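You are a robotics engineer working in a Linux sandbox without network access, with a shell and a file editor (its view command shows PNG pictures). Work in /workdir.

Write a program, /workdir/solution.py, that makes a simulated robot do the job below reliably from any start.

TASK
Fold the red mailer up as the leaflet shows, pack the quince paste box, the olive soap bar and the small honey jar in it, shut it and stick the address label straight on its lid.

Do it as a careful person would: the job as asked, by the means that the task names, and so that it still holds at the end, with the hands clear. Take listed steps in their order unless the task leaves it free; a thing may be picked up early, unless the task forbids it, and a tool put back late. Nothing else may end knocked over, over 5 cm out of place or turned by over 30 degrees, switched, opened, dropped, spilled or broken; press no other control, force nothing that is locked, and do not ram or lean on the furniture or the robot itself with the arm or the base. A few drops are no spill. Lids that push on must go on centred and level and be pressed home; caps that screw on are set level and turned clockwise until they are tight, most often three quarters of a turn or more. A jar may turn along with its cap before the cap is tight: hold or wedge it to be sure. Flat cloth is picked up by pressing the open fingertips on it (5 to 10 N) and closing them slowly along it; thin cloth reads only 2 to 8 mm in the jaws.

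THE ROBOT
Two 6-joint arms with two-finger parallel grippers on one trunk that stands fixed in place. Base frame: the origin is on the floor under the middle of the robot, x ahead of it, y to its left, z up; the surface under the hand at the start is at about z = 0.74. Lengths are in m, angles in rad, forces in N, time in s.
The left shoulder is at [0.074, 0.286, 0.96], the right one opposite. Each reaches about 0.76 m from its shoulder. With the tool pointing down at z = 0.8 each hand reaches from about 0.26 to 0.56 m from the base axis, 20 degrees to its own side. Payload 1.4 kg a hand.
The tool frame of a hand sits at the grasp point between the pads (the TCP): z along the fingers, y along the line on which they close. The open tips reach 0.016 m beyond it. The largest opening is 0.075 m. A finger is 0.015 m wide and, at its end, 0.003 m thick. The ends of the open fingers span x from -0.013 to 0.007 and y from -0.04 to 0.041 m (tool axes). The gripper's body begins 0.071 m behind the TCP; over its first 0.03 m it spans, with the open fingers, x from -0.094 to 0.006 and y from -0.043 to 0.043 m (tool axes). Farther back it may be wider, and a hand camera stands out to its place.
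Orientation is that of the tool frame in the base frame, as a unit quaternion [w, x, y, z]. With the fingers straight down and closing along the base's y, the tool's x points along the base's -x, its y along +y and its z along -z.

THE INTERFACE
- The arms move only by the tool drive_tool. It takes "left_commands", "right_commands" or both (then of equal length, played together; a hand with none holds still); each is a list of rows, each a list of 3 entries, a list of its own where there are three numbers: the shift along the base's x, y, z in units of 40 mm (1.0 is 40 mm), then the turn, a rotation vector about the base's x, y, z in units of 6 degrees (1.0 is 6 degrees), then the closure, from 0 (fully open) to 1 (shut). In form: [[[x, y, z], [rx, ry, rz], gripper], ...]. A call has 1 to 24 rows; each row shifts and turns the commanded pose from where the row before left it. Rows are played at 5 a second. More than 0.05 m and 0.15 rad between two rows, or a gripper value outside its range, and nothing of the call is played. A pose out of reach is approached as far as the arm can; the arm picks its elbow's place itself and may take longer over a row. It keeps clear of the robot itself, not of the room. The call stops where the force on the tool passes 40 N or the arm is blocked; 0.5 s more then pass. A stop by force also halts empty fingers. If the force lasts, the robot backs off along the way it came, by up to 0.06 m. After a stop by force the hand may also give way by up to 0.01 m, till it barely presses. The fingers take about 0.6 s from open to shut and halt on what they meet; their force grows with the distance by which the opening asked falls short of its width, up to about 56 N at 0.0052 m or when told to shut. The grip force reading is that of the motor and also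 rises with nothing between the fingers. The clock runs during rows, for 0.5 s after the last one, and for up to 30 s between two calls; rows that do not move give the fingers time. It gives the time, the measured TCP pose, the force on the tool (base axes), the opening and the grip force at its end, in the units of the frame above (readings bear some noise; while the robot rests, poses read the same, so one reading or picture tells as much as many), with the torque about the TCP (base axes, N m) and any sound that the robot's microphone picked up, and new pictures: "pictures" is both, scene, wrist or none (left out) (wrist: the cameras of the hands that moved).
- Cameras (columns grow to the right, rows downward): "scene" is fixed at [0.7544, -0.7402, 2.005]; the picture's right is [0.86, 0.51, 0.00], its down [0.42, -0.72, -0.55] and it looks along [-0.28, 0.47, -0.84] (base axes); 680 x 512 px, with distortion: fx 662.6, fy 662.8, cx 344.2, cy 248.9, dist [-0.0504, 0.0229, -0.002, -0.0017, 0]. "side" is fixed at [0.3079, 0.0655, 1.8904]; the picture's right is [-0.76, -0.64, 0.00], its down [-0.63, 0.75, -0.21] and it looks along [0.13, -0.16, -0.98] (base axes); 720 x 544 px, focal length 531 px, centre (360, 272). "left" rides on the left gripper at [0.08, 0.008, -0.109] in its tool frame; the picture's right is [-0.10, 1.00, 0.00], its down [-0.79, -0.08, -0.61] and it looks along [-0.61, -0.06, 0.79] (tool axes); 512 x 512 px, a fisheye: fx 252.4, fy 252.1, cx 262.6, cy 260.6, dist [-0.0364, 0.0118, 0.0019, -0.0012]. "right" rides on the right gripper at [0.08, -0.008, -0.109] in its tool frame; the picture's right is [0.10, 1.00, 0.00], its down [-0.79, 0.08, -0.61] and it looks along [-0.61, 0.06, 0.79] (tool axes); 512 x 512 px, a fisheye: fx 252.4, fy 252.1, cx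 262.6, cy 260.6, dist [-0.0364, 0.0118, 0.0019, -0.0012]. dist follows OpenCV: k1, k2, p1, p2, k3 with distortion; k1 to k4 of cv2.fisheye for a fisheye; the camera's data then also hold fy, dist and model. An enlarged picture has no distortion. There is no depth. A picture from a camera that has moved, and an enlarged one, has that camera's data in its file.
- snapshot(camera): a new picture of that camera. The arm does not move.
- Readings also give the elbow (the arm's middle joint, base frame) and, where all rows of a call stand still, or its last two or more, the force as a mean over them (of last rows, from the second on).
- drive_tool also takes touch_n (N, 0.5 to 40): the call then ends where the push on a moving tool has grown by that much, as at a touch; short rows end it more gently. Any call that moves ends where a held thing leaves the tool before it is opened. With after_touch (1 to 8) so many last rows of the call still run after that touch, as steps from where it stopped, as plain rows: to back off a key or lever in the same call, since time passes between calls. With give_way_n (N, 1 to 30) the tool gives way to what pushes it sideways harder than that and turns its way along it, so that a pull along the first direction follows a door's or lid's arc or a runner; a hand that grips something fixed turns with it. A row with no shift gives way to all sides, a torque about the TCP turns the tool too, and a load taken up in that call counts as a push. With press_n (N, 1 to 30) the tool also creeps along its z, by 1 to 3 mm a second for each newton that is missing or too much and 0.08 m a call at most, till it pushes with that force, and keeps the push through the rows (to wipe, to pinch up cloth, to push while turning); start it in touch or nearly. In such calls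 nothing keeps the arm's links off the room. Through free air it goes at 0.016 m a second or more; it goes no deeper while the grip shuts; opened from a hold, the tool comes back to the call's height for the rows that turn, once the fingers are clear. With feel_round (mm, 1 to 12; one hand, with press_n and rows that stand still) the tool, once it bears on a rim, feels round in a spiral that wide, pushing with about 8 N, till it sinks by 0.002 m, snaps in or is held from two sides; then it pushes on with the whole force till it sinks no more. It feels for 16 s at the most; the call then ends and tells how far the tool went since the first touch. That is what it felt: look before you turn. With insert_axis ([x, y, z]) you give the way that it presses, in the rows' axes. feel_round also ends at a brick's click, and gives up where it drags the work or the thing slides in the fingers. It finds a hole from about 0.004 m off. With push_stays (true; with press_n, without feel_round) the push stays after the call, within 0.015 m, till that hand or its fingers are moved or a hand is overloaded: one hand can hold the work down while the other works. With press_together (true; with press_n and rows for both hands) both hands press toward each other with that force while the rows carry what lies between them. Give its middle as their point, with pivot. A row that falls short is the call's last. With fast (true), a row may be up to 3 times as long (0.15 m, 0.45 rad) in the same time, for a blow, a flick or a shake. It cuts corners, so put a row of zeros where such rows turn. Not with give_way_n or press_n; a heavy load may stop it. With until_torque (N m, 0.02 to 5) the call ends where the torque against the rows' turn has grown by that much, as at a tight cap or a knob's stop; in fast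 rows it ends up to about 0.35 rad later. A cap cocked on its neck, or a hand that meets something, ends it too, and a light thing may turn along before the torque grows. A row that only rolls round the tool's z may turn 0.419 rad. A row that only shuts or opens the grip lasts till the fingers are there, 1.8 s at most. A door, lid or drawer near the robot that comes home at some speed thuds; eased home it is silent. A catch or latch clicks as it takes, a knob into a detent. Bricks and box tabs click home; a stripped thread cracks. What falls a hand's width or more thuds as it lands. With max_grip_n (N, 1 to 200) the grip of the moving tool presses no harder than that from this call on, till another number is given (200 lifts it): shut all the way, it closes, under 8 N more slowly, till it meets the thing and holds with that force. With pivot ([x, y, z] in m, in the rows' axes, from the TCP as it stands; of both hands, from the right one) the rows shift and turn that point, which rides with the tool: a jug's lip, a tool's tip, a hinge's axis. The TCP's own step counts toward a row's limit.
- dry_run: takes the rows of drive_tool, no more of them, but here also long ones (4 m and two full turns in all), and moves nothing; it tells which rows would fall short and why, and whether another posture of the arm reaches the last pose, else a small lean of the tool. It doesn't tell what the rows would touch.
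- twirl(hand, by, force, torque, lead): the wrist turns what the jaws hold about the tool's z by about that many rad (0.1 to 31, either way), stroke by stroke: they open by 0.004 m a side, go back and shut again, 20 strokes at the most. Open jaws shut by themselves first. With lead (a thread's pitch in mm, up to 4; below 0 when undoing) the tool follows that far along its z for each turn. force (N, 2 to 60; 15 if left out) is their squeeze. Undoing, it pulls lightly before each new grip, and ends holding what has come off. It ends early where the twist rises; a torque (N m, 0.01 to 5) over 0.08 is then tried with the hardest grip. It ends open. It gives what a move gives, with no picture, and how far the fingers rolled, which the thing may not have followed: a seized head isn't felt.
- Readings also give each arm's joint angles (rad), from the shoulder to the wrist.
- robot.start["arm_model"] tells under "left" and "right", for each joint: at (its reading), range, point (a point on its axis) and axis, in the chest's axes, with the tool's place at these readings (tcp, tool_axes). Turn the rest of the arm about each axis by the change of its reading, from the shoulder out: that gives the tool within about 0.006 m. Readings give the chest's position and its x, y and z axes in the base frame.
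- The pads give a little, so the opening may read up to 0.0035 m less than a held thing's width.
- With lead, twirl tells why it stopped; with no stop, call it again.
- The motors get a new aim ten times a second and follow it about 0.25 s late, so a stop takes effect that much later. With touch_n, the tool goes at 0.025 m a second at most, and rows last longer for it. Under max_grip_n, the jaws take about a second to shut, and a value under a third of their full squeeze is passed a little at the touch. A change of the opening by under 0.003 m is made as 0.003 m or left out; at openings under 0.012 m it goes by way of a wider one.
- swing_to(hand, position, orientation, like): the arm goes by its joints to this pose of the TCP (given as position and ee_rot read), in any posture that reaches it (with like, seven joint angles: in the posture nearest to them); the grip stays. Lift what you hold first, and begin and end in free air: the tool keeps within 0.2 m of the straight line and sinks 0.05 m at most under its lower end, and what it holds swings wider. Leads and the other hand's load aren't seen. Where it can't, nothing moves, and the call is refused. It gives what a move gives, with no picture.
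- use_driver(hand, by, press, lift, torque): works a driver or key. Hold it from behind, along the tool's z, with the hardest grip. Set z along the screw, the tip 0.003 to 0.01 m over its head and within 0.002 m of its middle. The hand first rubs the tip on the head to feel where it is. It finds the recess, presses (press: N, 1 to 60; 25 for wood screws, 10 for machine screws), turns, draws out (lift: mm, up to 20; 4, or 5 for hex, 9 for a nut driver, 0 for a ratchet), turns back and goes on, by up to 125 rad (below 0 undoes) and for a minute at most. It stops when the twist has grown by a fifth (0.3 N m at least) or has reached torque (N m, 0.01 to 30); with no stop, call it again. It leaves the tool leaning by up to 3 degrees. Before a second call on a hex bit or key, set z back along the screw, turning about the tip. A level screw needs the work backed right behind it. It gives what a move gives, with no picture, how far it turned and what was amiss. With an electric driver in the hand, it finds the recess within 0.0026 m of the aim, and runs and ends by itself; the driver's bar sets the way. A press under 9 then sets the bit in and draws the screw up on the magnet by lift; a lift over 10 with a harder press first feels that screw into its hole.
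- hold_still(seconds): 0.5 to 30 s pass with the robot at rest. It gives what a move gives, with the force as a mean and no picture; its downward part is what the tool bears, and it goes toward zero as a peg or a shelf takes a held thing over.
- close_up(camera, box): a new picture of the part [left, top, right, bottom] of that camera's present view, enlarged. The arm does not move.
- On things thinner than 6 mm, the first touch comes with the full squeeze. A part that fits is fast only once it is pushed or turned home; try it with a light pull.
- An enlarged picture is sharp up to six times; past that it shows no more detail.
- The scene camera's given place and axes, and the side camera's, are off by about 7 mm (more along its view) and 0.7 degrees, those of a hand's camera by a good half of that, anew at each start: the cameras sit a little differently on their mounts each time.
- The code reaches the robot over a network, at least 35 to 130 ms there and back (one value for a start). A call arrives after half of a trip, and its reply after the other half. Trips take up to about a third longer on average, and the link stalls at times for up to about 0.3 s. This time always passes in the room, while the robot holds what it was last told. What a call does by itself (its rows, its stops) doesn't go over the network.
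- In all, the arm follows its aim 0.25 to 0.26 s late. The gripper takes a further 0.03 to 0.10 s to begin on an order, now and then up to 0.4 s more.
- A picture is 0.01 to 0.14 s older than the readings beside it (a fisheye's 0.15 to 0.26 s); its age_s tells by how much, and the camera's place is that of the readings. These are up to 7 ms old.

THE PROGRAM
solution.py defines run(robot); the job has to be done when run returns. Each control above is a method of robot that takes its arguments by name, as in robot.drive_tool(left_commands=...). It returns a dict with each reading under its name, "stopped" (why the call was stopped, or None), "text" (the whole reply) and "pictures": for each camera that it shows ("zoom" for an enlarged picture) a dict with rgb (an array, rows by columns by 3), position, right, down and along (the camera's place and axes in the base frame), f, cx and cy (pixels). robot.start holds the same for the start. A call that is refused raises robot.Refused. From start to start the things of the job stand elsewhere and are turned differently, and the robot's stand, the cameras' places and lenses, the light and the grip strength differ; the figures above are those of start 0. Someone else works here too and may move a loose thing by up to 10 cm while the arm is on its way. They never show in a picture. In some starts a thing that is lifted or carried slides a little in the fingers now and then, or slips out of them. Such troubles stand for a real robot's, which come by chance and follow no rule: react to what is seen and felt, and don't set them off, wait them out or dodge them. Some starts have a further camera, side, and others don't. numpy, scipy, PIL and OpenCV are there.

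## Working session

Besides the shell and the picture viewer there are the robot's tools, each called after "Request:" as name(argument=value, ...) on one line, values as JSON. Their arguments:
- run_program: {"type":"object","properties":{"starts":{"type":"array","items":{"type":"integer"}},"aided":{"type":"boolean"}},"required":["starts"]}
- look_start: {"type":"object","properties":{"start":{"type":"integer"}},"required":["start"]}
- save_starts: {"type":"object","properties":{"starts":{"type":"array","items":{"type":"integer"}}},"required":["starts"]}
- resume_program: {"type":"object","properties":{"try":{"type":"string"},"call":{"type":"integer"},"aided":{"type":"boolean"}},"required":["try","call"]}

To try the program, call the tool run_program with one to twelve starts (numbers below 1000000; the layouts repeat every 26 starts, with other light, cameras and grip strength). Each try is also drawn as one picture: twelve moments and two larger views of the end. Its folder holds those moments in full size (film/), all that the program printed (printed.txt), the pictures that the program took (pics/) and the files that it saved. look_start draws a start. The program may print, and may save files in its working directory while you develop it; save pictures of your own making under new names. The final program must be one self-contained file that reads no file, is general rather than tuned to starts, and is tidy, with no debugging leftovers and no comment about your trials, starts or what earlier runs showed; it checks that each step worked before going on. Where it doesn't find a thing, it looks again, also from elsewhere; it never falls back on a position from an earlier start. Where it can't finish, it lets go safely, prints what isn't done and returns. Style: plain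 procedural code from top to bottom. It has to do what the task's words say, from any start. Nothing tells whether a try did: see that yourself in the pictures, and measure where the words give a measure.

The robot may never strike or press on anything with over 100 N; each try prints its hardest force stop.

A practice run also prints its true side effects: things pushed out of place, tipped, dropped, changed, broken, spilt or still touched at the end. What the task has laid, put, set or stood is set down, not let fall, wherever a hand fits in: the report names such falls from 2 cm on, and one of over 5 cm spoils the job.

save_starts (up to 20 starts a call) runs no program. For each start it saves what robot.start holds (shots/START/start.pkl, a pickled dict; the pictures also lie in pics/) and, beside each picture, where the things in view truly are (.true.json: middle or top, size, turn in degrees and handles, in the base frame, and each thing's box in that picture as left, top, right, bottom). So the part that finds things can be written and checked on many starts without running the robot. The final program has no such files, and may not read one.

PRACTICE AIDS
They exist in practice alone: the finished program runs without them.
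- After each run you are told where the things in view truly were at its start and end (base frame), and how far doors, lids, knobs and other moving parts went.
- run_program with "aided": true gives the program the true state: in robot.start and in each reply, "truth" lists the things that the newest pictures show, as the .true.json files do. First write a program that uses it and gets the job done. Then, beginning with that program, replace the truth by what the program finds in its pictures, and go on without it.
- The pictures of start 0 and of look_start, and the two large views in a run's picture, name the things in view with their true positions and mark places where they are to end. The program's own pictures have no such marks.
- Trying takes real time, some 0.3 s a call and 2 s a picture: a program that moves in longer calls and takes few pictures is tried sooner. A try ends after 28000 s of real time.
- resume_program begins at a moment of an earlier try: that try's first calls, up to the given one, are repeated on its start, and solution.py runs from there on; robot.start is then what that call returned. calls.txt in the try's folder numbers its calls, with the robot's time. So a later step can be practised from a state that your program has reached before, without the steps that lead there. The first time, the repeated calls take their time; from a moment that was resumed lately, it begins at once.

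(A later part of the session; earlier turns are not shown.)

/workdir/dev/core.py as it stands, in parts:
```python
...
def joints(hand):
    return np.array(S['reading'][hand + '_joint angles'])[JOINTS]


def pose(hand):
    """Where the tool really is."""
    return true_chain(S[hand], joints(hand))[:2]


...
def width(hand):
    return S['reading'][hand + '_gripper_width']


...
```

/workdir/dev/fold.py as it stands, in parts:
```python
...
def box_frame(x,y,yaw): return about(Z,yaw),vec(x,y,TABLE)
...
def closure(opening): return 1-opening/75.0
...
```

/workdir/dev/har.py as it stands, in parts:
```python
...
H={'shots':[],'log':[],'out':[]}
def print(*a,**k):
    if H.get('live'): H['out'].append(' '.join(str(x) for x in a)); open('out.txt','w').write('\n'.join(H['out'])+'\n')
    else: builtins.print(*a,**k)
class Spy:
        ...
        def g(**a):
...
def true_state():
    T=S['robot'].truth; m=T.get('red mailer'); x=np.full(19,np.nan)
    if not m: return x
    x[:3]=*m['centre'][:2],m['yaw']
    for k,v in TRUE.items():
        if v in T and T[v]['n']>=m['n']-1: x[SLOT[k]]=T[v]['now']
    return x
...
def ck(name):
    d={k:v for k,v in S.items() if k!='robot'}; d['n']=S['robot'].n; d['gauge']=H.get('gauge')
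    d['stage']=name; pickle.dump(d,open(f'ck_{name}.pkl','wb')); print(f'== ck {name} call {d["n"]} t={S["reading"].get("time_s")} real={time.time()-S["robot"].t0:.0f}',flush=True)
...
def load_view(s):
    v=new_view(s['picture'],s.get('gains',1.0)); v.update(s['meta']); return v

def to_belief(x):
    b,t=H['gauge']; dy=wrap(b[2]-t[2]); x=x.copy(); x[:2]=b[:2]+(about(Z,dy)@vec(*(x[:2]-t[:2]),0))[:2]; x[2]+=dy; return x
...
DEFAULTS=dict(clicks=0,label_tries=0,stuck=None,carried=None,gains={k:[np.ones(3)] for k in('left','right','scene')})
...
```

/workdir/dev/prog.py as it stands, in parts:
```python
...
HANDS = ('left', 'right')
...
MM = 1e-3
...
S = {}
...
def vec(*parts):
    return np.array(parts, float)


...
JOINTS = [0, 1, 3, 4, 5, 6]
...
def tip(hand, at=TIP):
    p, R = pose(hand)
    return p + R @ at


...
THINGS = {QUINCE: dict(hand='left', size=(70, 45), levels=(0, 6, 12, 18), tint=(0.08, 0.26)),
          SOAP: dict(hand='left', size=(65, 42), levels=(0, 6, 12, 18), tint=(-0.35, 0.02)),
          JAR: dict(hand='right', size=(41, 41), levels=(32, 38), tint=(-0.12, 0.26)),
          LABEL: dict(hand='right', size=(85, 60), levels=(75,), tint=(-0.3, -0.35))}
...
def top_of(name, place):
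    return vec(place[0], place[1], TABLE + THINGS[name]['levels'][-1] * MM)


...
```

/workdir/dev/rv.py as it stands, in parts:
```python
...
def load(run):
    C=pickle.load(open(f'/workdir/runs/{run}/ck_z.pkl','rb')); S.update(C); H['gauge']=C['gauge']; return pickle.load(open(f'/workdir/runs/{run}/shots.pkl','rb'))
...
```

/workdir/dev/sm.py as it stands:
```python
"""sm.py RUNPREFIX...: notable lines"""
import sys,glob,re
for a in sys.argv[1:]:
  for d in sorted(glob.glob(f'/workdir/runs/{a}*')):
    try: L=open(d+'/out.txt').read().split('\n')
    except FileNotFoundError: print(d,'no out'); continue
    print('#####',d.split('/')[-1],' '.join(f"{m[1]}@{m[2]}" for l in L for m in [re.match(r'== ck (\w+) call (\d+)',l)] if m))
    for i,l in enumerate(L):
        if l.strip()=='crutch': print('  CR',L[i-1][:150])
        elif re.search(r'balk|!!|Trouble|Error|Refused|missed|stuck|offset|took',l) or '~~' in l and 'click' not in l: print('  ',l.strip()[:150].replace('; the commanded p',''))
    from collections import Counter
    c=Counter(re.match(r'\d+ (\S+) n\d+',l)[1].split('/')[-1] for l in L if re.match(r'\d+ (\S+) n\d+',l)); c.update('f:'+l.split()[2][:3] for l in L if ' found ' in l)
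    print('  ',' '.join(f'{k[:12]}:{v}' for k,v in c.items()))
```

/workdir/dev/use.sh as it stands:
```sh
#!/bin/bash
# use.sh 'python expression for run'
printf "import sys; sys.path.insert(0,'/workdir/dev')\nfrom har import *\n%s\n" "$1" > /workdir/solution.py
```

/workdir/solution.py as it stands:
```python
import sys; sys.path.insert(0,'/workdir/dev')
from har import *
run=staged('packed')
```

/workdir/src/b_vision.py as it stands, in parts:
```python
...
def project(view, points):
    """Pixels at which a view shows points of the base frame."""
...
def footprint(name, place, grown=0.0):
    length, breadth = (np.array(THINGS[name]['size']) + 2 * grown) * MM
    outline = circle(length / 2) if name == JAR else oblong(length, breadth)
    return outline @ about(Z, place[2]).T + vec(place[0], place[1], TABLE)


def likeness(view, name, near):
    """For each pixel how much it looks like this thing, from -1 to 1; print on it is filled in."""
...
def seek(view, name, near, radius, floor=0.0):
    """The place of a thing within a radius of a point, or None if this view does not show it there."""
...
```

```bash
cd /workdir; python3 dev/sm.py 102 | grep -v 'left the tool\|offset\|took'; for s in 20 22 2009 3016; do echo == $s; grep -n 'click' runs/102_start$s/out.txt; done; cat dev/lg.py dev/locks.py
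```

```text
##### 102_start20 cal@42 clear@88 walls@199 ears@342 sides@498 packed@612 z@612
   edge missed
   edge missed
   edge missed
   !! call 461 work:1617 right hand out of reach, approached as far as the arm can: row 1 (row 1: the arm can't take that pose from this posture; short b
   balk 462 work:1617 the arm was held up
   clear_the_ta:1 move_blank:3 bend_front:1 bend_tuck:1 raise_back_w:1 raise_front_:1 carry:4 bend_inner_w:4 hold_base:5 fold_ears:2 fold_side:2 pack:3 f:qui:2 f:oli:5 f:sma:3 f:add:1
##### 102_start2009 cal@42 clear@106 walls@282 ears@392 sides@534 packed@622 z@622
   edge missed
   edge missed
   edge missed
   clear_the_ta:1 move_blank:6 bend_front:1 bend_tuck:2 raise_back_w:1 raise_front_:1 carry:3 bend_inner_w:2 hold_base:5 fold_ears:2 fold_side:2 pack:3 f:qui:3 f:oli:3 f:sma:2 f:add:1
##### 102_start21 cal@42 z@108
   carry_out:2112>clear_the_table:2059>persist:1244>park:1137>pick_up:1063 Trouble('the olive soap bar cannot be picked up')
   f:qui:2 f:oli:6 f:sma:1 f:add:1
##### 102_start22 cal@42 clear@86 walls@243 ears@346 sides@494 z@595
   edge missed
   carry_out:2112>pack_goods:2090>persist:1244>pack:1689>pick_up:1063 Trouble('the small honey jar cannot be picked up')
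   clear_the_ta:1 move_blank:6 bend_front:1 bend_tuck:1 raise_back_w:1 raise_front_:1 carry:3 bend_inner_w:2 hold_base:5 fold_ears:2 fold_side:2 pack:2 f:qui:2 f:oli:4 f:sma:7 f:add:1
##### 102_start24 cal@42 z@93
   carry_out:2112>clear_the_table:2059>persist:1244>park:1141>choose_parking:1102 Trouble('there is no free place for the olive soap bar')
   f:qui:2 f:oli:2 f:sma:1 f:add:1
##### 102_start3016 cal@44 clear@109 walls@253 ears@351 sides@507 packed@595 z@595
   clear_the_ta:1 move_blank:5 bend_front:1 bend_tuck:1 raise_back_w:1 raise_front_:1 carry:4 bend_inner_w:2 hold_base:5 fold_ears:2 fold_side:2 pack:3 f:qui:3 f:oli:3 f:sma:2 f:add:1
== 20
37:  ~~ call 392 work:1617 heard: click, click
45:  ~~ call 474 work:1617 heard: click, click
== 22
34:  ~~ call 409 work:1617 heard: click, click
44:  ~~ call 470 work:1617 heard: click, click
== 2009
40:  ~~ call 455 work:1617 heard: click, click
46:  ~~ call 510 work:1617 heard: click, click
== 3016
35:  ~~ call 410 work:1617 heard: click, click
41:  ~~ call 467 work:1617 heard: click, click
"""lg.py run first last [keys]: tips in the true box frame and true angles, call by call"""
import sys,pickle,re; sys.path.insert(0,'/workdir/dev')
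from har import *
run=sys.argv[1]; C=pickle.load(open(f'/workdir/runs/{run}/ck_z.pkl','rb')); S.update(C); H['gauge']=C['gauge']; keys=sys.argv[4].split(',') if len(sys.argv)>4 else None; old={}; oq={}
for l in pickle.load(open(f'/workdir/runs/{run}/log.pkl','rb')):
    if int(sys.argv[2])<=l[0]<=int(sys.argv[3]):
        m=re.match(r'\[(.*)\] ?(.*)',l[4]); x=vec(*map(float,m[1].split()))*[MM,MM,1]; B,o=box_frame(*to_belief(x)); s=''
        for h,q in zip(HANDS,l[5:7]):
            p,R=true_chain(S[h],np.array(q)[JOINTS])[:2]; t=B.T@(p+R@TIP-o)*1000
            if t[2]<170 and np.abs(t-oq.get(h,1e3)).max()>1.5:
                oq[h]=t; s+=f' {h[0]}({t[0]:.0f} {t[1]:.0f} {t[2]:.0f})'
                if l[3]: e=B.T@l[3][h][0]*1000; s+=f'e({e[0]:.0f} {e[1]:.0f} {e[2]:.0f})w{l[3][h][1]*1000:.0f}'
        A=dict(a.split('=') for a in m[2].split()); A['box']=m[1]
        print(l[0],l[1].split(':')[0][:10]+s,' '.join(f'{k}={v}' for k,v in A.items() if v!='nan' and old.get(k)!=v and (not keys or k in keys))); old.update({k:v for k,v in A.items() if v!='nan'})
import sys,pickle,re,glob; sys.path.insert(0,'/workdir/dev')
from har import *
for pre in sys.argv[1:]:
  for d in sorted(glob.glob(f'/workdir/runs/{pre}*')):
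    C=pickle.load(open(d+'/ck_z.pkl','rb')); S.update(C); H['gauge']=C['gauge']; A={}; seq=[]
    for l in pickle.load(open(d+'/log.pkl','rb'))+[(0,'x',0,0,'[0 0 0] ',0,0,0)]:
        m=re.match(r'\[(.*)\] ?(.*)',l[4])
        if not m: continue
        A.update({k:v for k,v in (a.split('=') for a in m[2].split()) if v!='nan'})
        if l[1].startswith('lock_side'):
            x=vec(*map(float,m[1].split()))*[MM,MM,1]; B,o=box_frame(*to_belief(x)); T={}
            for h,q in zip(HANDS,l[5:7]):
                p,R=true_chain(S[h],np.array(q)[JOINTS])[:2]; T[h]=B.T@(p+R@TIP-o)*1000
            seq.append((l[0],dict(A),T,l[3]))
        elif seq:
            h='left' if seq[0][2]['left'][0]<-75 else 'right'; c=h[0].upper(); a=seq[min(1,len(seq)-1)][1]
            print(d[-11:].replace('_start',':'),seq[0][0],c,*(f'{k}={a.get(k)}' for k in('F','B',h[0]+'f',h[0]+'b',c+'O')),'|',*(f"{s[1].get(c+'T')}/{s[1].get(c+'I')}" for s in seq[:8]),'|',*(f"({s[2][h][0]:.0f} {s[2][h][1]:.0f} {s[2][h][2]:.0f} w{s[3][h][1]*1000:.1f})" for s in (seq[1:2]+seq[3:5])))
            seq=[]
```

```bash
cd /workdir; tail -12 runs/102_start21/out.txt; tail -14 runs/102_start22/out.txt; cat dev/mt.py dev/seekreg.py
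```

```text
46 found quince [411.3 318.5 -42. ] e(-1 -1 -0.1)
51 found olive  [589.1 285.6  27. ] e(-0 0 -1.1)
56 found small  [ 637. -330.    0.] e(-9 2 -0.0)
61 found addres [ 511.1 -487.6   18.8] e(10 -3 0.6)
64 found quince [411.5 318.6 -42. ] e(-1 -1 -0.1)
84 found olive  [588.4 286.6  27.8] e(-1 1 -0.4)
94 found olive  [588.6 285.4  28.5] e(-1 -0 0.4)
98 found olive  [604.5 284.1  30. ] e(15 -1 1.9)
102 found olive  [588.8 287.1  27. ] e(-1 2 -1.1)
106 found olive  [601.1 286.1  29.2] e(12 1 1.1)
carry_out:2112>clear_the_table:2059>persist:1244>park:1137>pick_up:1063 Trouble('the olive soap bar cannot be picked up')
== ck z call 108 t=182.4 real=166
== ck sides call 494 t=841.3 real=993
496 found quince [503.8 501.1  10.5] e(1 0 0.8)
518 pack n518 0.86 e(1 -0 0.2)  [408 27 -92] 
525 found olive  [665.8 358.1 -19.5] e(-0 -0 -0.2)
527 found olive  [665.9 358.6 -19.5] e(-0 0 -0.2)
547 found olive  [575.8 380.4   0. ] e(2 -0 0.3)
570 pack n499 0.87 e(1 -1 -0.2)  [403 26 -93] lid=-8
577 found small  [ 376.5 -300.     0. ] e(-5 0 0.0)
581 found small  [ 374.8 -300.4    0. ] e(-6 0 0.0)
585 found small  [ 375.5 -301.5    0. ] e(-6 -1 0.0)
589 found small  [ 374.  -301.9    0. ] e(-7 -1 0.0)
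593 found small  [ 374.  -301.9    0. ] e(-7 -1 0.0)
carry_out:2112>pack_goods:2090>persist:1244>pack:1689>pick_up:1063 Trouble('the small honey jar cannot be picked up')
== ck z call 595 t=993.7 real=1142
import sys,glob
from PIL import Image
fs=[f for a in sys.argv[2:] for f in sorted(glob.glob('/workdir/runs/'+a+'.png'))]; n=min(4,len(fs)); s=int(sys.argv[1])
im=Image.new('RGB',(n*s,(len(fs)+n-1)//n*s))
for i,f in enumerate(fs): im.paste(Image.open(f).convert('RGB').resize((s,s),Image.LANCZOS),((i%n)*s,(i//n)*s))
im.save('/tmp/m.png'); print([f.split('/')[-1] for f in fs])
"""seekreg.py RUNPREFIX...: seek on close views against the truth"""
import sys,pickle,glob; sys.path.insert(0,'/workdir/dev')
from har import *
R={}
for d in sorted(sum([glob.glob(f'/workdir/runs/{a}*') for a in sys.argv[1:]],[])):
    try: sh=pickle.load(open(d+'/shots.pkl','rb')); C=pickle.load(open(d+'/ck_z.pkl','rb'))
    except Exception: continue
    if C.get('gauge') is None: continue
    S.update(C); H['gauge']=C['gauge']
    G={h:np.median([white_balance(s['picture']) for s in sh if s['camera']==h and s['tag'].startswith('calib')] or [np.ones(3)],0) for h in HANDS}
    for s in sh:
        if not s['tag'].startswith(('look_at:','pick_up')): continue
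        s['gains']=G[s['camera']]; v=None
        for name in GOODS:
            t=s['truth'].get(name)
            if not t or t['n']!=s['n']: continue
            p=to_belief(vec(*t['centre'][:2],t['yaw'])); ray=(top_of(name,p)-s['meta']['p'])@s['meta']['R']
            if np.linalg.norm(ray)>.3 or unit(ray)[2]<.8: continue
            v=v or load_view(s); r=seek(v,name,p,0.05)
            e=None if r is None else (np.linalg.norm((r-p)[:2])*1000,abs(wrap(r[2]-p[2],180))*(name!=JAR)); R.setdefault(name,[]).append(e)
            if e is None or e[0]>5 or e[1]>4: print(d[-11:],s['n'],s['tag'],name,e)
for k,v in R.items(): print(k,len(v),np.mean([e for e in v if e],0))
```

```bash
cd /workdir; cat > dev/seeshots.py <<'E'
"""seeshots.py RUN NAME n1 n2 ...: pictures and likeness layers with the true footprint"""
import sys,pickle; sys.path.insert(0,'/workdir/dev')
from har import *
import har
run=sys.argv[1]; name=[k for k in THINGS if sys.argv[2] in k][0]
sh=pickle.load(open(f'/workdir/runs/{run}/shots.pkl','rb')); C=pickle.load(open(f'/workdir/runs/{run}/ck_z.pkl','rb')); S.update(C); H['gauge']=C['gauge']
tiles=[]
for s in sh:
    if str(s['n']) not in sys.argv[3:]: continue
    v=load_view(s); t=s['truth'][name]; p=to_belief(vec(*t['centre'][:2],t['yaw'])); L=likeness(v,name,top_of(name,p))
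    r=seek(v,name,p,0.03); print(s['n'],s['tag'],p*[1000,1000,1],None if r is None else r*[1000,1000,1],v['p']*1000)
    c=project(v,top_of(name,p)).astype(int); c=np.clip(c,100,411); box=np.s_[c[1]-100:c[1]+100,c[0]-100:c[0]+100]
    a=s['picture']['rgb'].copy(); b=np.dstack([((L+1)*127).astype('u1')]*3).copy()
    for lv in THINGS[name]['levels']:
        cv2.polylines(b,[project(v,footprint(name,p)+lv*MM*Z).astype(np.int32)],True,(0,255,0),1)
        if r is not None: cv2.polylines(b,[project(v,footprint(name,r)+lv*MM*Z).astype(np.int32)],True,(255,0,0),1)
    tiles.append(np.vstack([cv2.resize(x[box],(320,320)) for x in (a,b)]))
cv2.imwrite('/tmp/m.png',np.hstack(tiles)[...,::-1])
E
python3 dev/seeshots.py 102_start21 soap 84 86 94 96 98; cp /tmp/m.png /tmp/m1.png; python3 dev/seeshots.py 102_start22 jar 577 579 581 583
```

```text
84 look_at:992 [ 589.5  285.5 -151.9] [587.8 285.9  27. ] [463.  295.  919.7]
86 pick_up:1049 [ 589.5  285.5 -151.9] None [492.1 245.2 893. ]
94 look_at:992 [ 589.5  285.5 -151.9] [589.8 285.2  28.5] [463.2 298.9 921.3]
96 pick_up:1049 [ 589.5  285.5 -151.9] [554.5 285.   30. ] [494.1 245.4 896.3]
98 look_at:992 [ 589.5  285.5 -151.9] [603.8 284.4  28.5] [451.9 297.7 913.3]
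577 look_at:992 [ 381.2 -300.4  121.7] [ 376.3 -299.5    0. ] [ 285.9 -310.2  971.2]
579 pick_up:1049 [ 381.2 -300.4  121.7] [ 358.  -301.7    0. ] [ 233.  -310.4  859.8]
581 look_at:992 [ 381.2 -300.4  121.7] [ 374.8 -300.5    0. ] [ 288.  -310.3  972.5]
583 pick_up:1049 [ 381.2 -300.4  121.7] [ 373.  -300.9    0. ] [ 232.5 -310.7  860.4]
```

View /tmp/m1.png

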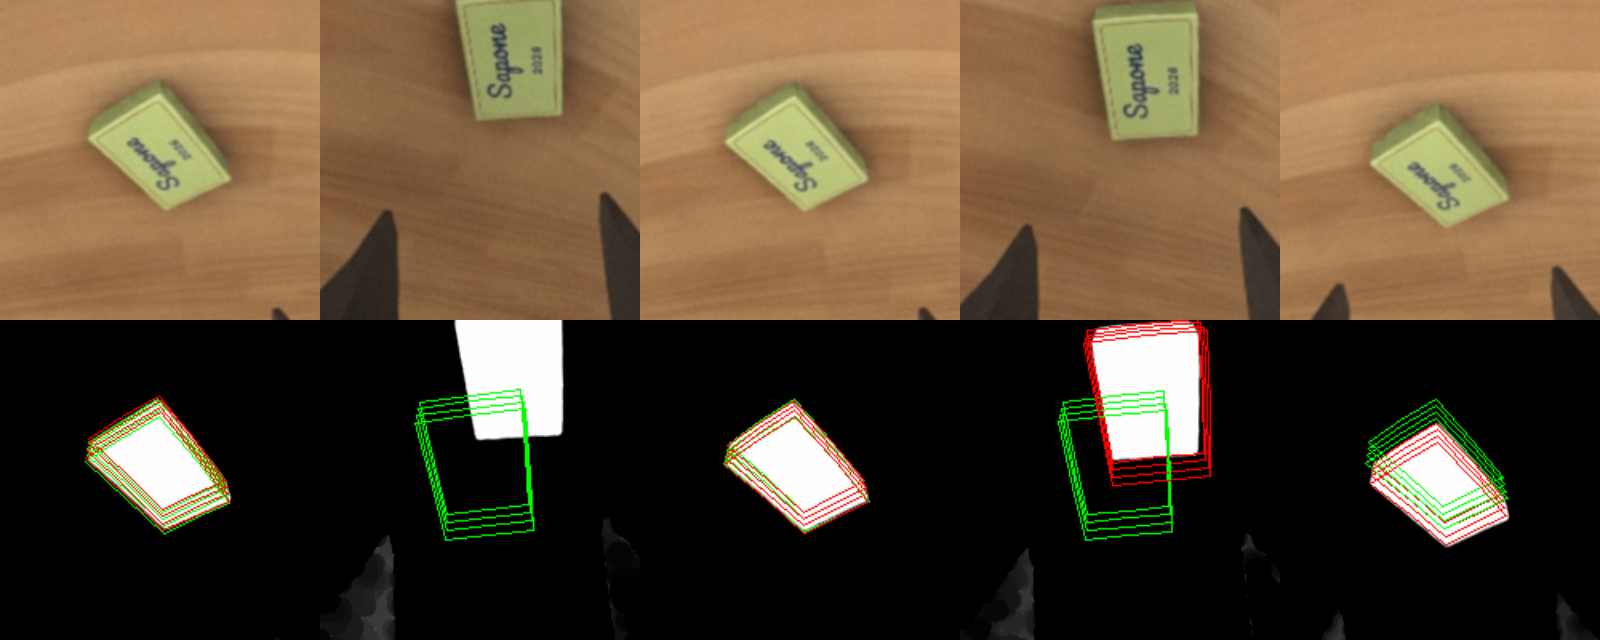

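View /tmp/m.png

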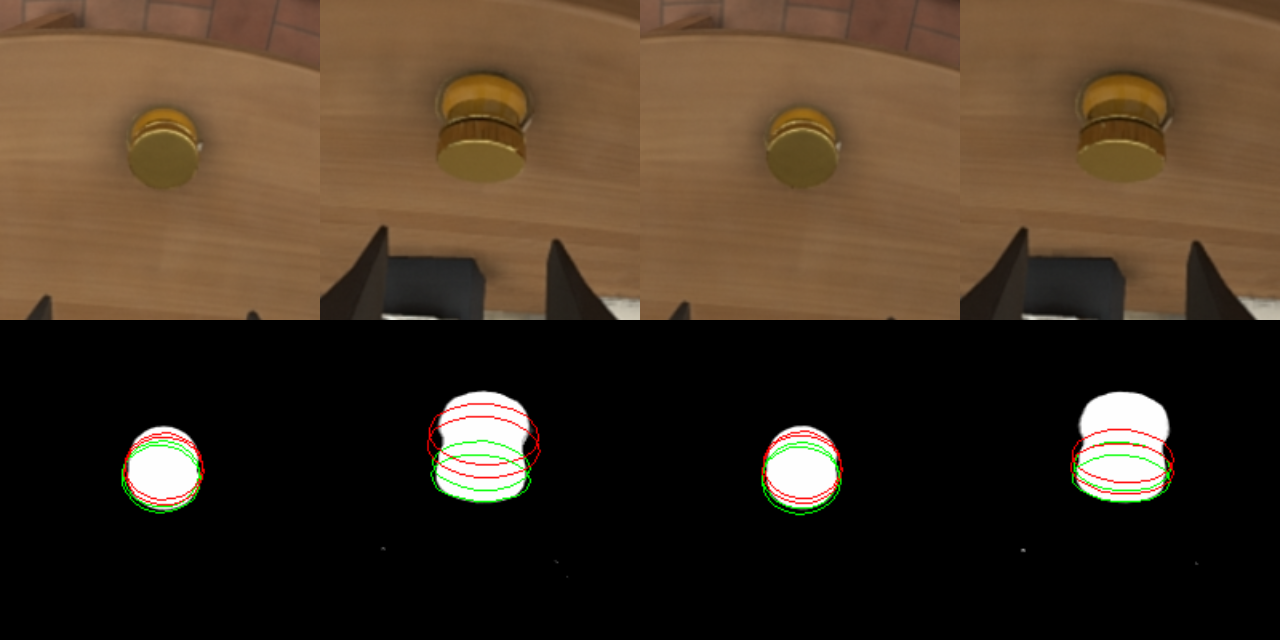

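```bash
cd /workdir; cat > /tmp/a.py <<'E'
import sys,pickle; sys.path.insert(0,'/workdir/dev')
from har import *
np.set_printoptions(precision=3)
run='102_start21'
sh={s['n']:s for s in pickle.load(open(f'/workdir/runs/{run}/shots.pkl','rb'))}
C=pickle.load(open(f'/workdir/runs/{run}/ck_z.pkl','rb')); S.update(C)
for l in pickle.load(open(f'/workdir/runs/{run}/log.pkl','rb')):
    if 82<=l[0]<=98:
        a=l[7]['left']; print(l[0],l[1],l[2],len(a['rows'] or []),'q',np.array(l[5])[JOINTS],'aim-q',a['aim']-np.array(l[5])[JOINTS],l[3]['left'][0]*1000)
        if l[0]+1 in sh: s=sh[l[0]+1]; print('   shot',s['meta']['q']-np.array(l[5])[JOINTS],s['picture'].get('age_s'))
print(S['left']['low'],S['left']['high'])
E
python3 /tmp/a.py; sed -n 80,100p runs/102_start21/calls.txt
```

```text
82 stow:409 145.0 6 q [-0.009  0.234  1.758  1.194  1.548 -0.002] aim-q [-0.007 -0.012  0.012  0.011 -0.001  0.007] [ 5.539 -1.621 -1.259]
83 look_at:991 147.8 10 q [0.014 0.792 1.225 0.646 1.543 0.019] aim-q [-0.002 -0.009  0.007 -0.001  0.001 -0.013] [ 0.923 -1.774 -2.472]
   shot [0. 0. 0. 0. 0. 0.] 0.227
85 pick_up:1048 150.7 9 q [0.014 1.34  0.349 1.3   1.684 0.504] aim-q [-0.003 -0.086  0.132 -0.077 -0.008  0.   ] [ -2.196   0.024 -10.521]
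   shot [0. 0. 0. 0. 0. 0.] 0.243
87 look_at:991 153.7 9 q [ 0.012  0.773  1.285  0.641  1.545 -0.002] aim-q [-0.003  0.004 -0.045  0.001 -0.001  0.002] [-12.246  -1.132 -12.52 ]
   shot [0. 0. 0. 0. 0. 0.] 0.232
89 look_at:991 155.3 3 q [ 0.016  0.969  0.897  0.789  1.543 -0.002] aim-q [-0.002  0.006 -0.015  0.016  0.001  0.003] [ 0.549 -1.047 -0.222]
   shot [0. 0. 0. 0. 0. 0.] 0.217
91 look_at:991 158.5 11 q [-0.086  0.18   1.381  1.372  1.552  0.   ] aim-q [-0.011  0.009 -0.01  -0.    -0.004 -0.   ] [-2.315 -3.061  0.011]
   shot [0. 0. 0. 0. 0. 0.] 0.23
93 look_at:991 161.7 11 q [ 0.01   0.792  1.22   0.654  1.543 -0.003] aim-q [-0.    -0.001 -0.003 -0.003  0.001  0.003] [-1.433 -0.122 -1.47 ]
   shot [0. 0. 0. 0. 0. 0.] 0.216
95 pick_up:1048 164.9 10 q [0.012 1.323 0.37  1.29  1.684 0.517] aim-q [ 0.002 -0.062  0.098 -0.058 -0.004  0.002] [-1.67   2.158 -7.107]
   shot [0. 0. 0. 0. 0. 0.] 0.229
97 look_at:991 167.9 10 q [ 0.012  0.78   1.278  0.648  1.546 -0.003] aim-q [-0.001 -0.002 -0.04  -0.005 -0.002  0.003] [-12.781   0.469 -14.314]
   shot [0. 0. 0. 0. 0. 0.] 0.225
[-2.583 -1.536  0.035 -1.536  0.035 -2.059] [3.019 2.059 3.054 1.536 3.107 2.059]
80 142.0 s drive_tool
81 143.2 s drive_tool
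82 145.0 s drive_tool
83 147.8 s drive_tool
84 147.9 s snapshot
85 150.7 s drive_tool
86 150.8 s snapshot
87 153.7 s drive_tool
88 153.8 s snapshot
89 155.3 s drive_tool
90 155.4 s snapshot
91 158.5 s drive_tool
92 158.7 s snapshot
93 161.7 s drive_tool
94 161.9 s snapshot
95 164.9 s drive_tool
96 165.0 s snapshot
97 167.9 s drive_tool
98 168.1 s snapshot
99 170.8 s drive_tool
100 170.9 s snapshot
```

```bash
cd /workdir; cat > /tmp/a.py <<'E'
import sys,pickle,glob; sys.path.insert(0,'/workdir/dev')
from har import *
np.set_printoptions(precision=3)
E=[]
for d in sorted(glob.glob('/workdir/runs/102_*')):
    for s in pickle.load(open(d+'/shots.pkl','rb')):
        if s['arm']:
            e=s['arm']['aim']-s['meta']['q']; E.append(e)
            if np.abs(e[:3]).max()>0.022 or np.abs(e[3:]).max()>0.035: print(d[-9:],s['n'],s['tag'],e,s['meta']['q'][2])
E=np.abs(E); print(len(E),np.percentile(E,[50,80,90,95,99],axis=0))
E
python3 /tmp/a.py
```

```text
2_start20 97 observe:1199 [-0.005 -0.012  0.023 -0.009 -0.     0.   ] 1.33
2_start20 435 observe:1199 [-0.001 -0.013  0.028 -0.013  0.006  0.005] 0.773
2_start20 526 look_inside:1678 [-0.003 -0.009  0.026 -0.021  0.003  0.001] 1.154
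start2009 116 observe:1199 [ 0.002 -0.012  0.038 -0.025 -0.001  0.004] 1.492
start2009 138 observe:1199 [-0.007 -0.01   0.023 -0.004  0.002 -0.004] 1.473
start2009 462 observe:1199 [-0.003  0.011 -0.024  0.022  0.001 -0.005] 1.274
start2009 621 look_inside:1678 [-0.008  0.019 -0.033  0.013 -0.005 -0.006] 1.251
2_start21 51 look_at:992 [-0.002 -0.014  0.022 -0.016  0.005  0.002] 1.196
2_start21 86 pick_up:1049 [-0.003 -0.086  0.132 -0.077 -0.008  0.   ] 0.349
2_start21 88 look_at:992 [-0.003  0.004 -0.045  0.001 -0.001  0.002] 1.285
2_start21 96 pick_up:1049 [ 0.002 -0.062  0.098 -0.058 -0.004  0.002] 0.37
2_start21 98 look_at:992 [-0.001 -0.002 -0.04  -0.005 -0.002  0.003] 1.278
2_start21 104 pick_up:1049 [-0.003 -0.02   0.057 -0.014 -0.008  0.   ] 0.417
2_start21 106 look_at:992 [-0.005  0.001 -0.044  0.002 -0.002 -0.002] 1.281
2_start22 46 look_at:992 [-0.003  0.011 -0.028  0.016 -0.004 -0.006] 0.841
2_start22 496 look_at:992 [ 0.001 -0.01   0.022 -0.013 -0.005 -0.004] 0.808
2_start22 549 pick_up:1049 [ 0.001  0.024 -0.043  0.025  0.002 -0.002] 0.284
2_start24 4 calibrate:882 [-0.005  0.011 -0.029  0.021  0.001  0.   ] 1.485
2_start24 51 look_at:992 [-0.003  0.054 -0.085  0.046  0.     0.009] 0.328
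2_start24 61 look_at:992 [ 0.002 -0.016  0.024 -0.016  0.     0.001] 0.771
2_start24 84 look_at:992 [-0.003  0.072 -0.13   0.06   0.     0.004] 0.449
start3016 23 calibrate:882 [ 0.002 -0.007  0.025 -0.007 -0.006 -0.009] 0.621
start3016 63 look_at:992 [ 0.002  0.016 -0.033  0.012  0.004  0.011] 0.922
start3016 146 observe:1199 [-0.002 -0.014  0.026 -0.001  0.003  0.002] 1.658
start3016 176 observe:1199 [ 0.003 -0.001  0.031 -0.02   0.004  0.002] 1.642
start3016 333 observe:1199 [ 0.002 -0.014  0.024 -0.007 -0.001  0.005] 1.379
440 [[0.003 0.004 0.006 0.005 0.003 0.003]
 [0.006 0.008 0.012 0.009 0.005 0.006]
 [0.008 0.011 0.017 0.013 0.007 0.007]
 [0.009 0.013 0.023 0.016 0.008 0.009]
 [0.013 0.022 0.052 0.025 0.012 0.013]]
```

```bash
cd /workdir; cat > dev/calls.py <<'E'
import sys
L=[l.split() for l in open(f'/workdir/runs/{sys.argv[1]}/calls.txt')]; t=0; out=[]
for l in L:
    n,tt,k=int(l[0]),float(l[1]),l[3]
    if int(sys.argv[2])<=n<=int(sys.argv[3]):
        out.append(f'[{n}:S@{tt:.0f}]' if k=='snapshot' else f'[{n}:swing]' if k=='swing_to' else f'{tt-t:.1f}')
    t=tt
print(' '.join(out))
E
python3 dev/calls.py 101_start20 300 640; echo; python3 dev/calls.py 102_start20 400 500; echo;  python3 dev/calls.py 101_start2009 230 330
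```

```text
5.6 0.7 1.4 1.0 2.3 0.9 5.6 1.8 2.0 1.2 3.4 [311:S@568] 3.2 3.4 2.0 3.6 1.7 0.9 3.8 2.7 0.9 1.0 1.0 1.2 1.4 2.9 [326:S@598] [327:S@598] 4.0 2.6 1.4 1.0 2.6 2.9 [334:S@613] 3.0 1.8 1.7 3.9 1.8 1.2 1.2 2.5 1.0 1.4 2.4 1.4 1.8 1.5 1.9 2.2 2.7 1.7 1.7 [354:swing] [355:swing] 1.1 2.7 2.1 [359:swing] [360:swing] 1.0 1.4 1.0 2.1 1.1 1.6 1.2 1.4 1.0 1.6 1.0 2.3 1.2 1.5 1.0 3.5 2.6 2.0 1.2 2.9 2.0 2.8 [383:S@696] [384:S@696] 4.5 3.3 1.6 1.0 1.0 1.0 3.6 2.7 1.0 0.9 1.0 1.2 1.4 4.1 [399:S@724] [400:S@725] 3.2 2.2 1.4 2.6 3.1 [406:S@737] 2.6 2.4 1.0 1.4 2.4 1.4 1.8 1.4 1.4 2.0 2.0 1.6 1.3 2.9 1.7 1.6 1.9 1.5 1.2 1.6 1.2 1.4 1.2 1.6 1.2 1.6 1.1 1.6 1.2 3.5 2.4 4.7 1.6 1.4 1.6 1.0 1.4 1.2 1.6 1.2 1.5 1.1 1.6 1.0 1.4 1.2 3.5 2.5 4.7 1.4 1.4 1.6 1.1 1.4 1.0 1.6 1.1 1.7 1.1 1.6 1.0 1.6 1.2 3.5 2.4 2.3 1.4 2.8 2.2 2.5 [477:S@860] [478:S@861] 4.2 2.2 1.3 1.0 1.0 0.9 2.7 3.1 [487:S@877] 2.8 2.5 1.2 1.4 2.6 1.4 1.8 1.2 1.4 2.2 2.0 1.6 1.2 2.9 1.9 1.4 1.6 1.4 1.4 1.6 1.2 1.5 1.2 1.6 1.2 1.6 1.2 1.6 1.1 3.6 2.4 4.8 1.6 1.5 1.4 1.1 1.6 1.0 1.6 1.2 1.6 1.2 1.4 1.0 1.7 1.2 3.5 2.5 4.8 1.6 1.4 1.6 1.2 1.4 1.2 1.6 1.1 1.6 1.0 1.4 1.2 1.6 1.2 3.5 2.5 2.2 1.5 2.9 2.2 2.5 [558:S@1002] [559:S@1002] 4.0 2.3 1.4 1.0 0.9 2.6 3.2 [567:S@1017] 2.9 2.4 1.0 1.4 2.4 1.4 2.4 1.2 1.5 2.1 2.1 1.6 1.2 2.9 1.9 1.5 1.9 1.6 1.1 1.6 1.2 1.6 1.2 1.7 1.1 1.6 1.2 1.6 1.2 3.6 2.4 5.2 1.4 1.4 1.4 1.2 1.4 1.1 1.6 1.0 1.6 1.2 1.6 1.2 1.6 1.2 3.4 2.5 4.6 1.7 1.4 1.6 1.1 1.6 1.2 1.6 1.2 1.4 1.0 1.6 1.2 1.6 1.1 3.5 2.4 2.2 1.4 2.9 2.2 2.4 [638:S@1143] [639:S@1143] 3.8

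1.6 1.2 2.1 1.0 1.6 1.1 3.4 2.4 2.0 1.2 2.7 2.0 2.6 [413:S@690] [414:S@690] 3.7 3.5 1.5 3.8 2.6 1.0 0.9 1.0 1.2 1.3 4.0 [426:S@714] [427:S@714] 3.0 2.1 1.4 1.0 1.0 2.5 3.2 [435:S@729] 2.5 2.4 0.9 1.4 2.4 1.4 1.7 1.2 2.0 2.0 1.9 2.1 1.3 2.6 2.2 [451:swing] [452:swing] 1.0 1.6 1.5 1.6 1.2 1.5 1.0 1.9 1.4 [462:swing] 0.9 1.6 1.0 1.5 [467:swing] [468:swing] 0.9 1.2 1.6 1.1 3.2 2.4 2.2 1.3 2.8 2.2 2.6 [480:S@800] [481:S@800] 3.1 3.2 1.6 0.9 1.0 0.9 3.6 2.6 1.0 0.9 1.0 1.2 1.3 3.4 [496:S@826] [497:S@826] 3.4 2.8 [500:S@832]

1.5 1.0 1.8 1.4 3.4 1.5 1.8 2.1 2.8 [239:S@402] [240:S@402] 3.2 1.6 1.5 1.0 1.0 1.8 1.4 2.7 1.5 2.8 [251:swing] [252:swing] 1.0 2.0 3.1 [256:S@428] [257:S@428] 2.8 2.6 1.2 1.1 2.3 2.0 1.1 1.2 4.6 2.5 1.2 3.7 2.0 1.9 1.8 1.8 1.8 1.8 3.6 2.5 2.9 2.9 [280:S@478] [281:S@478] 3.2 4.0 1.0 1.0 1.0 2.2 2.1 1.0 1.2 2.7 1.5 [293:swing] [294:swing] 1.4 1.9 [297:swing] 1.4 1.3 [300:swing] 1.4 1.3 [303:swing] 1.4 1.2 [306:swing] 1.4 1.3 [309:swing] 1.4 1.3 [312:swing] 1.4 1.3 [315:swing] 1.4 1.3 [318:swing]
```

```bash
cd /workdir; cat >> dev/har.py <<'E'
def tips():
    x=true_state(); B,o=box_frame(*to_belief(x)[:3]); out=''
    for h in HANDS:
        R=B.T@pose(h)[1]; out+=f' {h[0]}{B.T@(tip(h)-o)*1000} w{width(h)*1000:.1f}'
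    return out
def adopt(ckname,f,**more):
    """resumes a run without checkpoints, with the calibration of another run of that start"""
    def go(robot):
        H.update(shots=[],log=[],out=[],live=True,crutch=False)
        d=pickle.load(open(f'/workdir/runs/{ckname}.pkl','rb')); S.clear(); S.update(DEFAULTS); S.update(d); H['gauge']=d['gauge']; S['robot']=Spy(robot,0); S['reading']={**S['reading'],**robot.start}
        for h in HANDS: S[h].update(aim=joints(h),sent=joints(h),way=np.zeros(6),trim=np.zeros(6),push=0*Z,twist=0*Z,grip=closure(width(h)/MM)); S[h]['goal']=pose(h)
        S.update(more)
        try: f()
        except Exception as e: print('>'.join(f'{g.name}:{g.lineno}' for g in traceback.extract_tb(e.__traceback__)[1:]),repr(e)); builtins.print(repr(e))
        finally: pickle.dump(H['shots'],open('shots.pkl','wb')); pickle.dump(H['log'],open('log.pkl','wb')); ck('z')
    return go
E
dev/use.sh "
def f():
    for c in 'scene','left','right': shot(c,c)
    print(true_text(),fine('RO','RT','RI','F','B','rf','rb','LT','LI'),tips(),S['reading']['right_grasp_force'])
    zoom(spot(90,0,30),0.12,'z')
run=adopt('102_start20/ck_sides',f)"
```

```text
(no output)
```

Request:
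resume_program(try="101_start20", call=428, aided=true)

```text
start 20: the program ran to its end; ended at 775 s after 5 calls; force stops 0; side effects: fp box is still touched; fp box right front ear is still touched; picture: runs/103_start20/film.png
truly, at the start (base frame, m): red mailer middle [0.464, 0.197, 0.741], turned -4.0 degrees; quince paste box middle [0.536, 0.538, 0.749], turned -88.0 degrees; red mailer inside top [0.465, 0.201, 0.743], turned -4.0 degrees; olive soap bar middle [0.331, 0.478, 0.749], turned -9.0 degrees; small honey jar middle [0.308, -0.157, 0.759], turned 63.0 degrees; address label middle [0.372, -0.303, 0.815], turned -81.0 degrees; red mailer left front ear middle [0.336, 0.114, 0.741], turned to -0.0 degrees (shut 90.0, open 0.0); red mailer left back ear middle [0.349, 0.297, 0.741], turned to 0.0 degrees (shut 90.0, open 0.0); red mailer left inner wall middle [0.266, 0.211, 0.741], turned to 0.0 degrees (shut 90.0, open 0.0); red mailer left wall top middle [0.3, 0.209, 0.741], turned to 0.0 degrees (shut 90.0, open 0.0); red mailer left outer wall middle [0.335, 0.206, 0.741], turned to 0.0 degrees (shut 90.0, open 0.0); red mailer left lid wing middle [0.367, 0.39, 0.741], turned to 0.0 degrees (shut 90.0, open 0.0); red mailer front wall middle [0.458, 0.104, 0.741], turned to 0.0 degrees (shut 90.0, open 0.0); red mailer back wall middle [0.471, 0.29, 0.741], turned to -0.0 degrees (shut 90.0, open 0.0); red mailer lid middle [0.477, 0.381, 0.741], turned to -0.0 degrees (shut 90.0, open 0.0); red mailer tuck flap middle [0.484, 0.468, 0.741], turned to -0.0 degrees (shut 90.0, open 0.0)
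truly, at the end (base frame, m): red mailer middle [0.463, 0.163, 0.741], turned -90.0 degrees; quince paste box middle [0.536, 0.538, 0.749], turned -88.0 degrees; red mailer inside top [0.467, 0.163, 0.743], turned -90.0 degrees; olive soap bar middle [0.331, 0.478, 0.749], turned -9.0 degrees; small honey jar middle [0.362, -0.439, 0.759], turned 34.0 degrees; address label middle [0.372, -0.303, 0.815], turned -81.0 degrees; red mailer left inner wall middle [0.464, 0.255, 0.774], turned to 89.5 degrees (shut 90.0, open 0.0); red mailer right front ear middle [0.424, 0.053, 0.771], turned to 56.0 degrees (shut 90.0, open 0.0); red mailer right outer wall middle [0.463, 0.033, 0.741], turned to -0.0 degrees (shut 90.0, open 0.0); red mailer left outer wall middle [0.464, 0.262, 0.773], turned to 89.6 degrees (shut 90.0, open 0.0); red mailer left front ear middle [0.43, 0.259, 0.771], turned to 89.5 degrees (shut 90.0, open 0.0); red mailer right back ear middle [0.507, 0.048, 0.772], turned to 40.7 degrees (shut 90.0, open 0.0); red mailer left back ear middle [0.499, 0.258, 0.773], turned to 89.5 degrees (shut 90.0, open 0.0); red mailer left wall top middle [0.464, 0.259, 0.805], turned to 89.9 degrees (shut 90.0, open 0.0); red mailer right wall top middle [0.463, -0.001, 0.742], turned to 13.5 degrees (shut 90.0, open 0.0); red mailer front wall middle [0.402, 0.164, 0.773], turned to 90.5 degrees (shut 90.0, open 0.0)
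truly, parts that move: red mailer left front ear turns from 90 (shut) to 0 (open) degrees: -0 at the start, -75.7 to 162.4 on the way, 89.5 at the end; red mailer left back ear turns from 90 (shut) to 0 (open) degrees: 0 at the start, -77.8 to 145.5 on the way, 89.5 at the end; red mailer left inner wall turns from 90 (shut) to 0 (open) degrees: 0 at the start, 0 to 109.3 on the way, 89.5 at the end; red mailer left wall top turns from 90 (shut) to 0 (open) degrees: 0 at the start, 0 to 98.9 on the way, 89.9 at the end; red mailer left outer wall turns from 90 (shut) to 0 (open) degrees: 0 at the start, -0.1 to 90.4 on the way, 89.6 at the end; red mailer left lid wing turns from 90 (shut) to 0 (open) degrees: 0 at the start, -1.8 to 0.1 on the way, -1.4 at the end; red mailer front wall turns from 90 (shut) to 0 (open) degrees: 0 at the start, 0 to 160.2 on the way, 90.5 at the end; red mailer back wall turns from 90 (shut) to 0 (open) degrees: -0 at the start, -0.1 to 160.9 on the way, 88 at the end
```

```bash
cd /workdir; cat runs/103_start20/out.txt; python3 dev/mt.py 450 '103_start20/z' '103_start20/left' '103_start20/right'; python3 dev/lg.py 102_start20 436 450; python3 dev/lg.py 102_start22 432 446; python3 dev/lg.py 102_start3016 430 444
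```

```text
[463 163 -90] F=90 lf=90 rf=56 lb=90 rb=41 LO=90 LT=90 LI=90 RT=14 F=90.5 B=nan rf=56.0 rb=40.7 LT=89.9 LI=89.5 RO=-0.0 RT=13.5 RI=nan  l[-60.8   1.2   7.5] w0.0 r[93.7  7.3 12.4] w10.2 0.0
== ck z call 5 t=774.9 real=4
['z.png', 'left.png', 'right.png']
436 stow l(-62 -2 5)e(-2 -4 -1)w0 F=90 B=88 lf=90 rf=91 lb=90 LO=90 LT=85 LI=94 lid=-8 lw=-1 box=463 167 -89
437 roll_side r(251 -5 48)e(2 -8 -4)w0 RI=16
438 roll_side r(243 -3 12)e(1 -7 -2)w0 
439 roll_side r(221 5 8)e(2 1 2)w0 
440 roll_side r(123 3 100)e(-5 -1 6)w0 RO=66 RT=8 RI=27
441 roll_side r(145 3 73)e(-0 -1 0)w52 RT=6 RI=24
442 roll_side r(104 1 76)e(-8 -4 1)w49 rb=90 RO=89 RT=5 RI=22 box=463 167 -90
443 roll_side r(92 1 71)e(-5 -7 1)w46 RO=90 RT=13 RI=35
444 roll_side r(86 2 61)e(-4 -9 -4)w44 RT=41 RI=40
445 roll_side r(87 3 46)e(1 -10 -14)w44 RT=81 RI=39
446 roll_side r(80 3 44)e(-1 -11 -15)w38 RT=92 RI=35
447 roll_side r(80 2 42)e(-6 -12 -9)w30 rf=90 RT=99 RI=42 box=463 167 -89
448 roll_side r(84 4 42)e(-10 -13 -0)w21 RI=58
449 work l(-60 1 7)e(0 -2 -1)w0 r(81 4 4)e(-1 1 -4)w35 RT=98 RI=59
450 work l(-58 -1 8)e(0 -2 -0)w0 r(91 8 15)e(-2 3 6)w16 RT=70 RI=106 box=463 169 -90
432 roll_side l(-61 -4 3)e(-2 -5 -2)w0 r(94 -4 67)e(-3 -11 -3)w46 lf=90 rf=91 lb=90 rb=90 LO=90 LT=93 LI=86 RO=90 RT=19 RI=35 box=461 38 -89
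433 roll_side r(89 0 58)e(-1 -11 -7)w46 RT=49
434 roll_side r(87 2 50)e(1 -10 -12)w43 RT=76
435 roll_side r(81 2 47)e(-1 -10 -9)w39 RO=88 RT=91 RI=32
436 roll_side r(83 2 42)e(-4 -10 -3)w29 rf=90 RO=90 RT=100 RI=41
437 roll_side r(87 4 38)e(-8 -9 4)w20 RT=99 RI=60
438 work l(-60 -2 5)e(-1 -2 -3)w0 r(84 3 5)e(-0 1 -1)w35 RO=89 RT=98
439 work l(-57 -1 7)e(0 -2 -1)w0 r(92 5 10)e(-3 3 2)w15 RO=90 RT=71 RI=103 box=461 40 -89
442 work l(-59 -2 6)e(-1 -3 -2)w0 RI=104
443 work r(94 5 10)e(-1 3 2)w12 RT=70 RI=108
446 work RI=109
430 carry l(2 -62 31)e(1 0 -1)w40 F=90 B=89 lf=90 rf=90 lb=90 rb=90 LO=90 LT=82 LI=98 lid=-8 box=466 32 -90
431 carry l(1 -64 30)e(-1 -2 -2)w40 
432 carry l(3 -63 34)e(1 -0 1)w40 
433 carry 
434 carry l(2 -60 35)e(1 3 1)w3 box=466 106 -91
435 carry l(3 -62 35)e(1 2 2)w3 box=466 107 -90
436 carry l(1 -62 34)e(-1 3 2)w3 box=465 107 -90
437 carry 
438 carry l(-6 -73 28)e(-7 -8 -4)w30 
439 carry l(1 -59 121)e(0 4 1)w30 tk=14 box=464 107 -90
440 observe lw=-1
443 stow 
444 hold_base l(-65 -20 112)e(0 -9 -0)w0 
```

View /tmp/m.png

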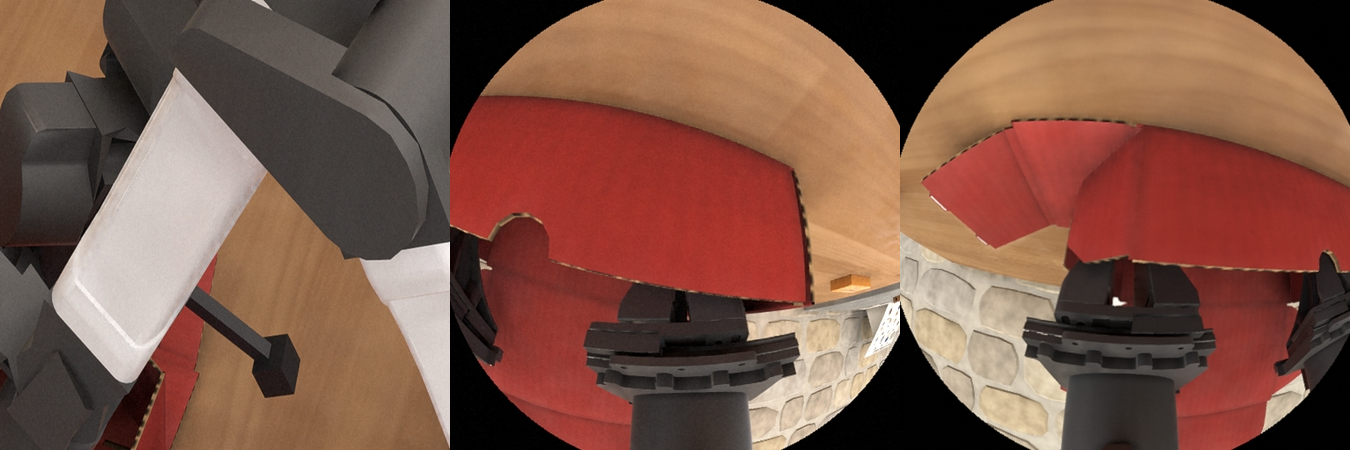

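```bash
cd /workdir; dev/use.sh "
def f():
    for c in 'left','right': shot(c,c)
    print(true_text(),fine('RO','RT','RI','F','B','rf','rb','LT','LI'),tips(),S['reading']['right_ft_force'])
    zoom(spot(220,0,10),0.06,'z')
    if 'side' in S['robot'].start['pictures']: H.pop('scene_view'); zoom(spot(220,0,10),0.06,'zs','side')
run=adopt('102_start20/ck_sides',f)"
```

```text
(no output)
```

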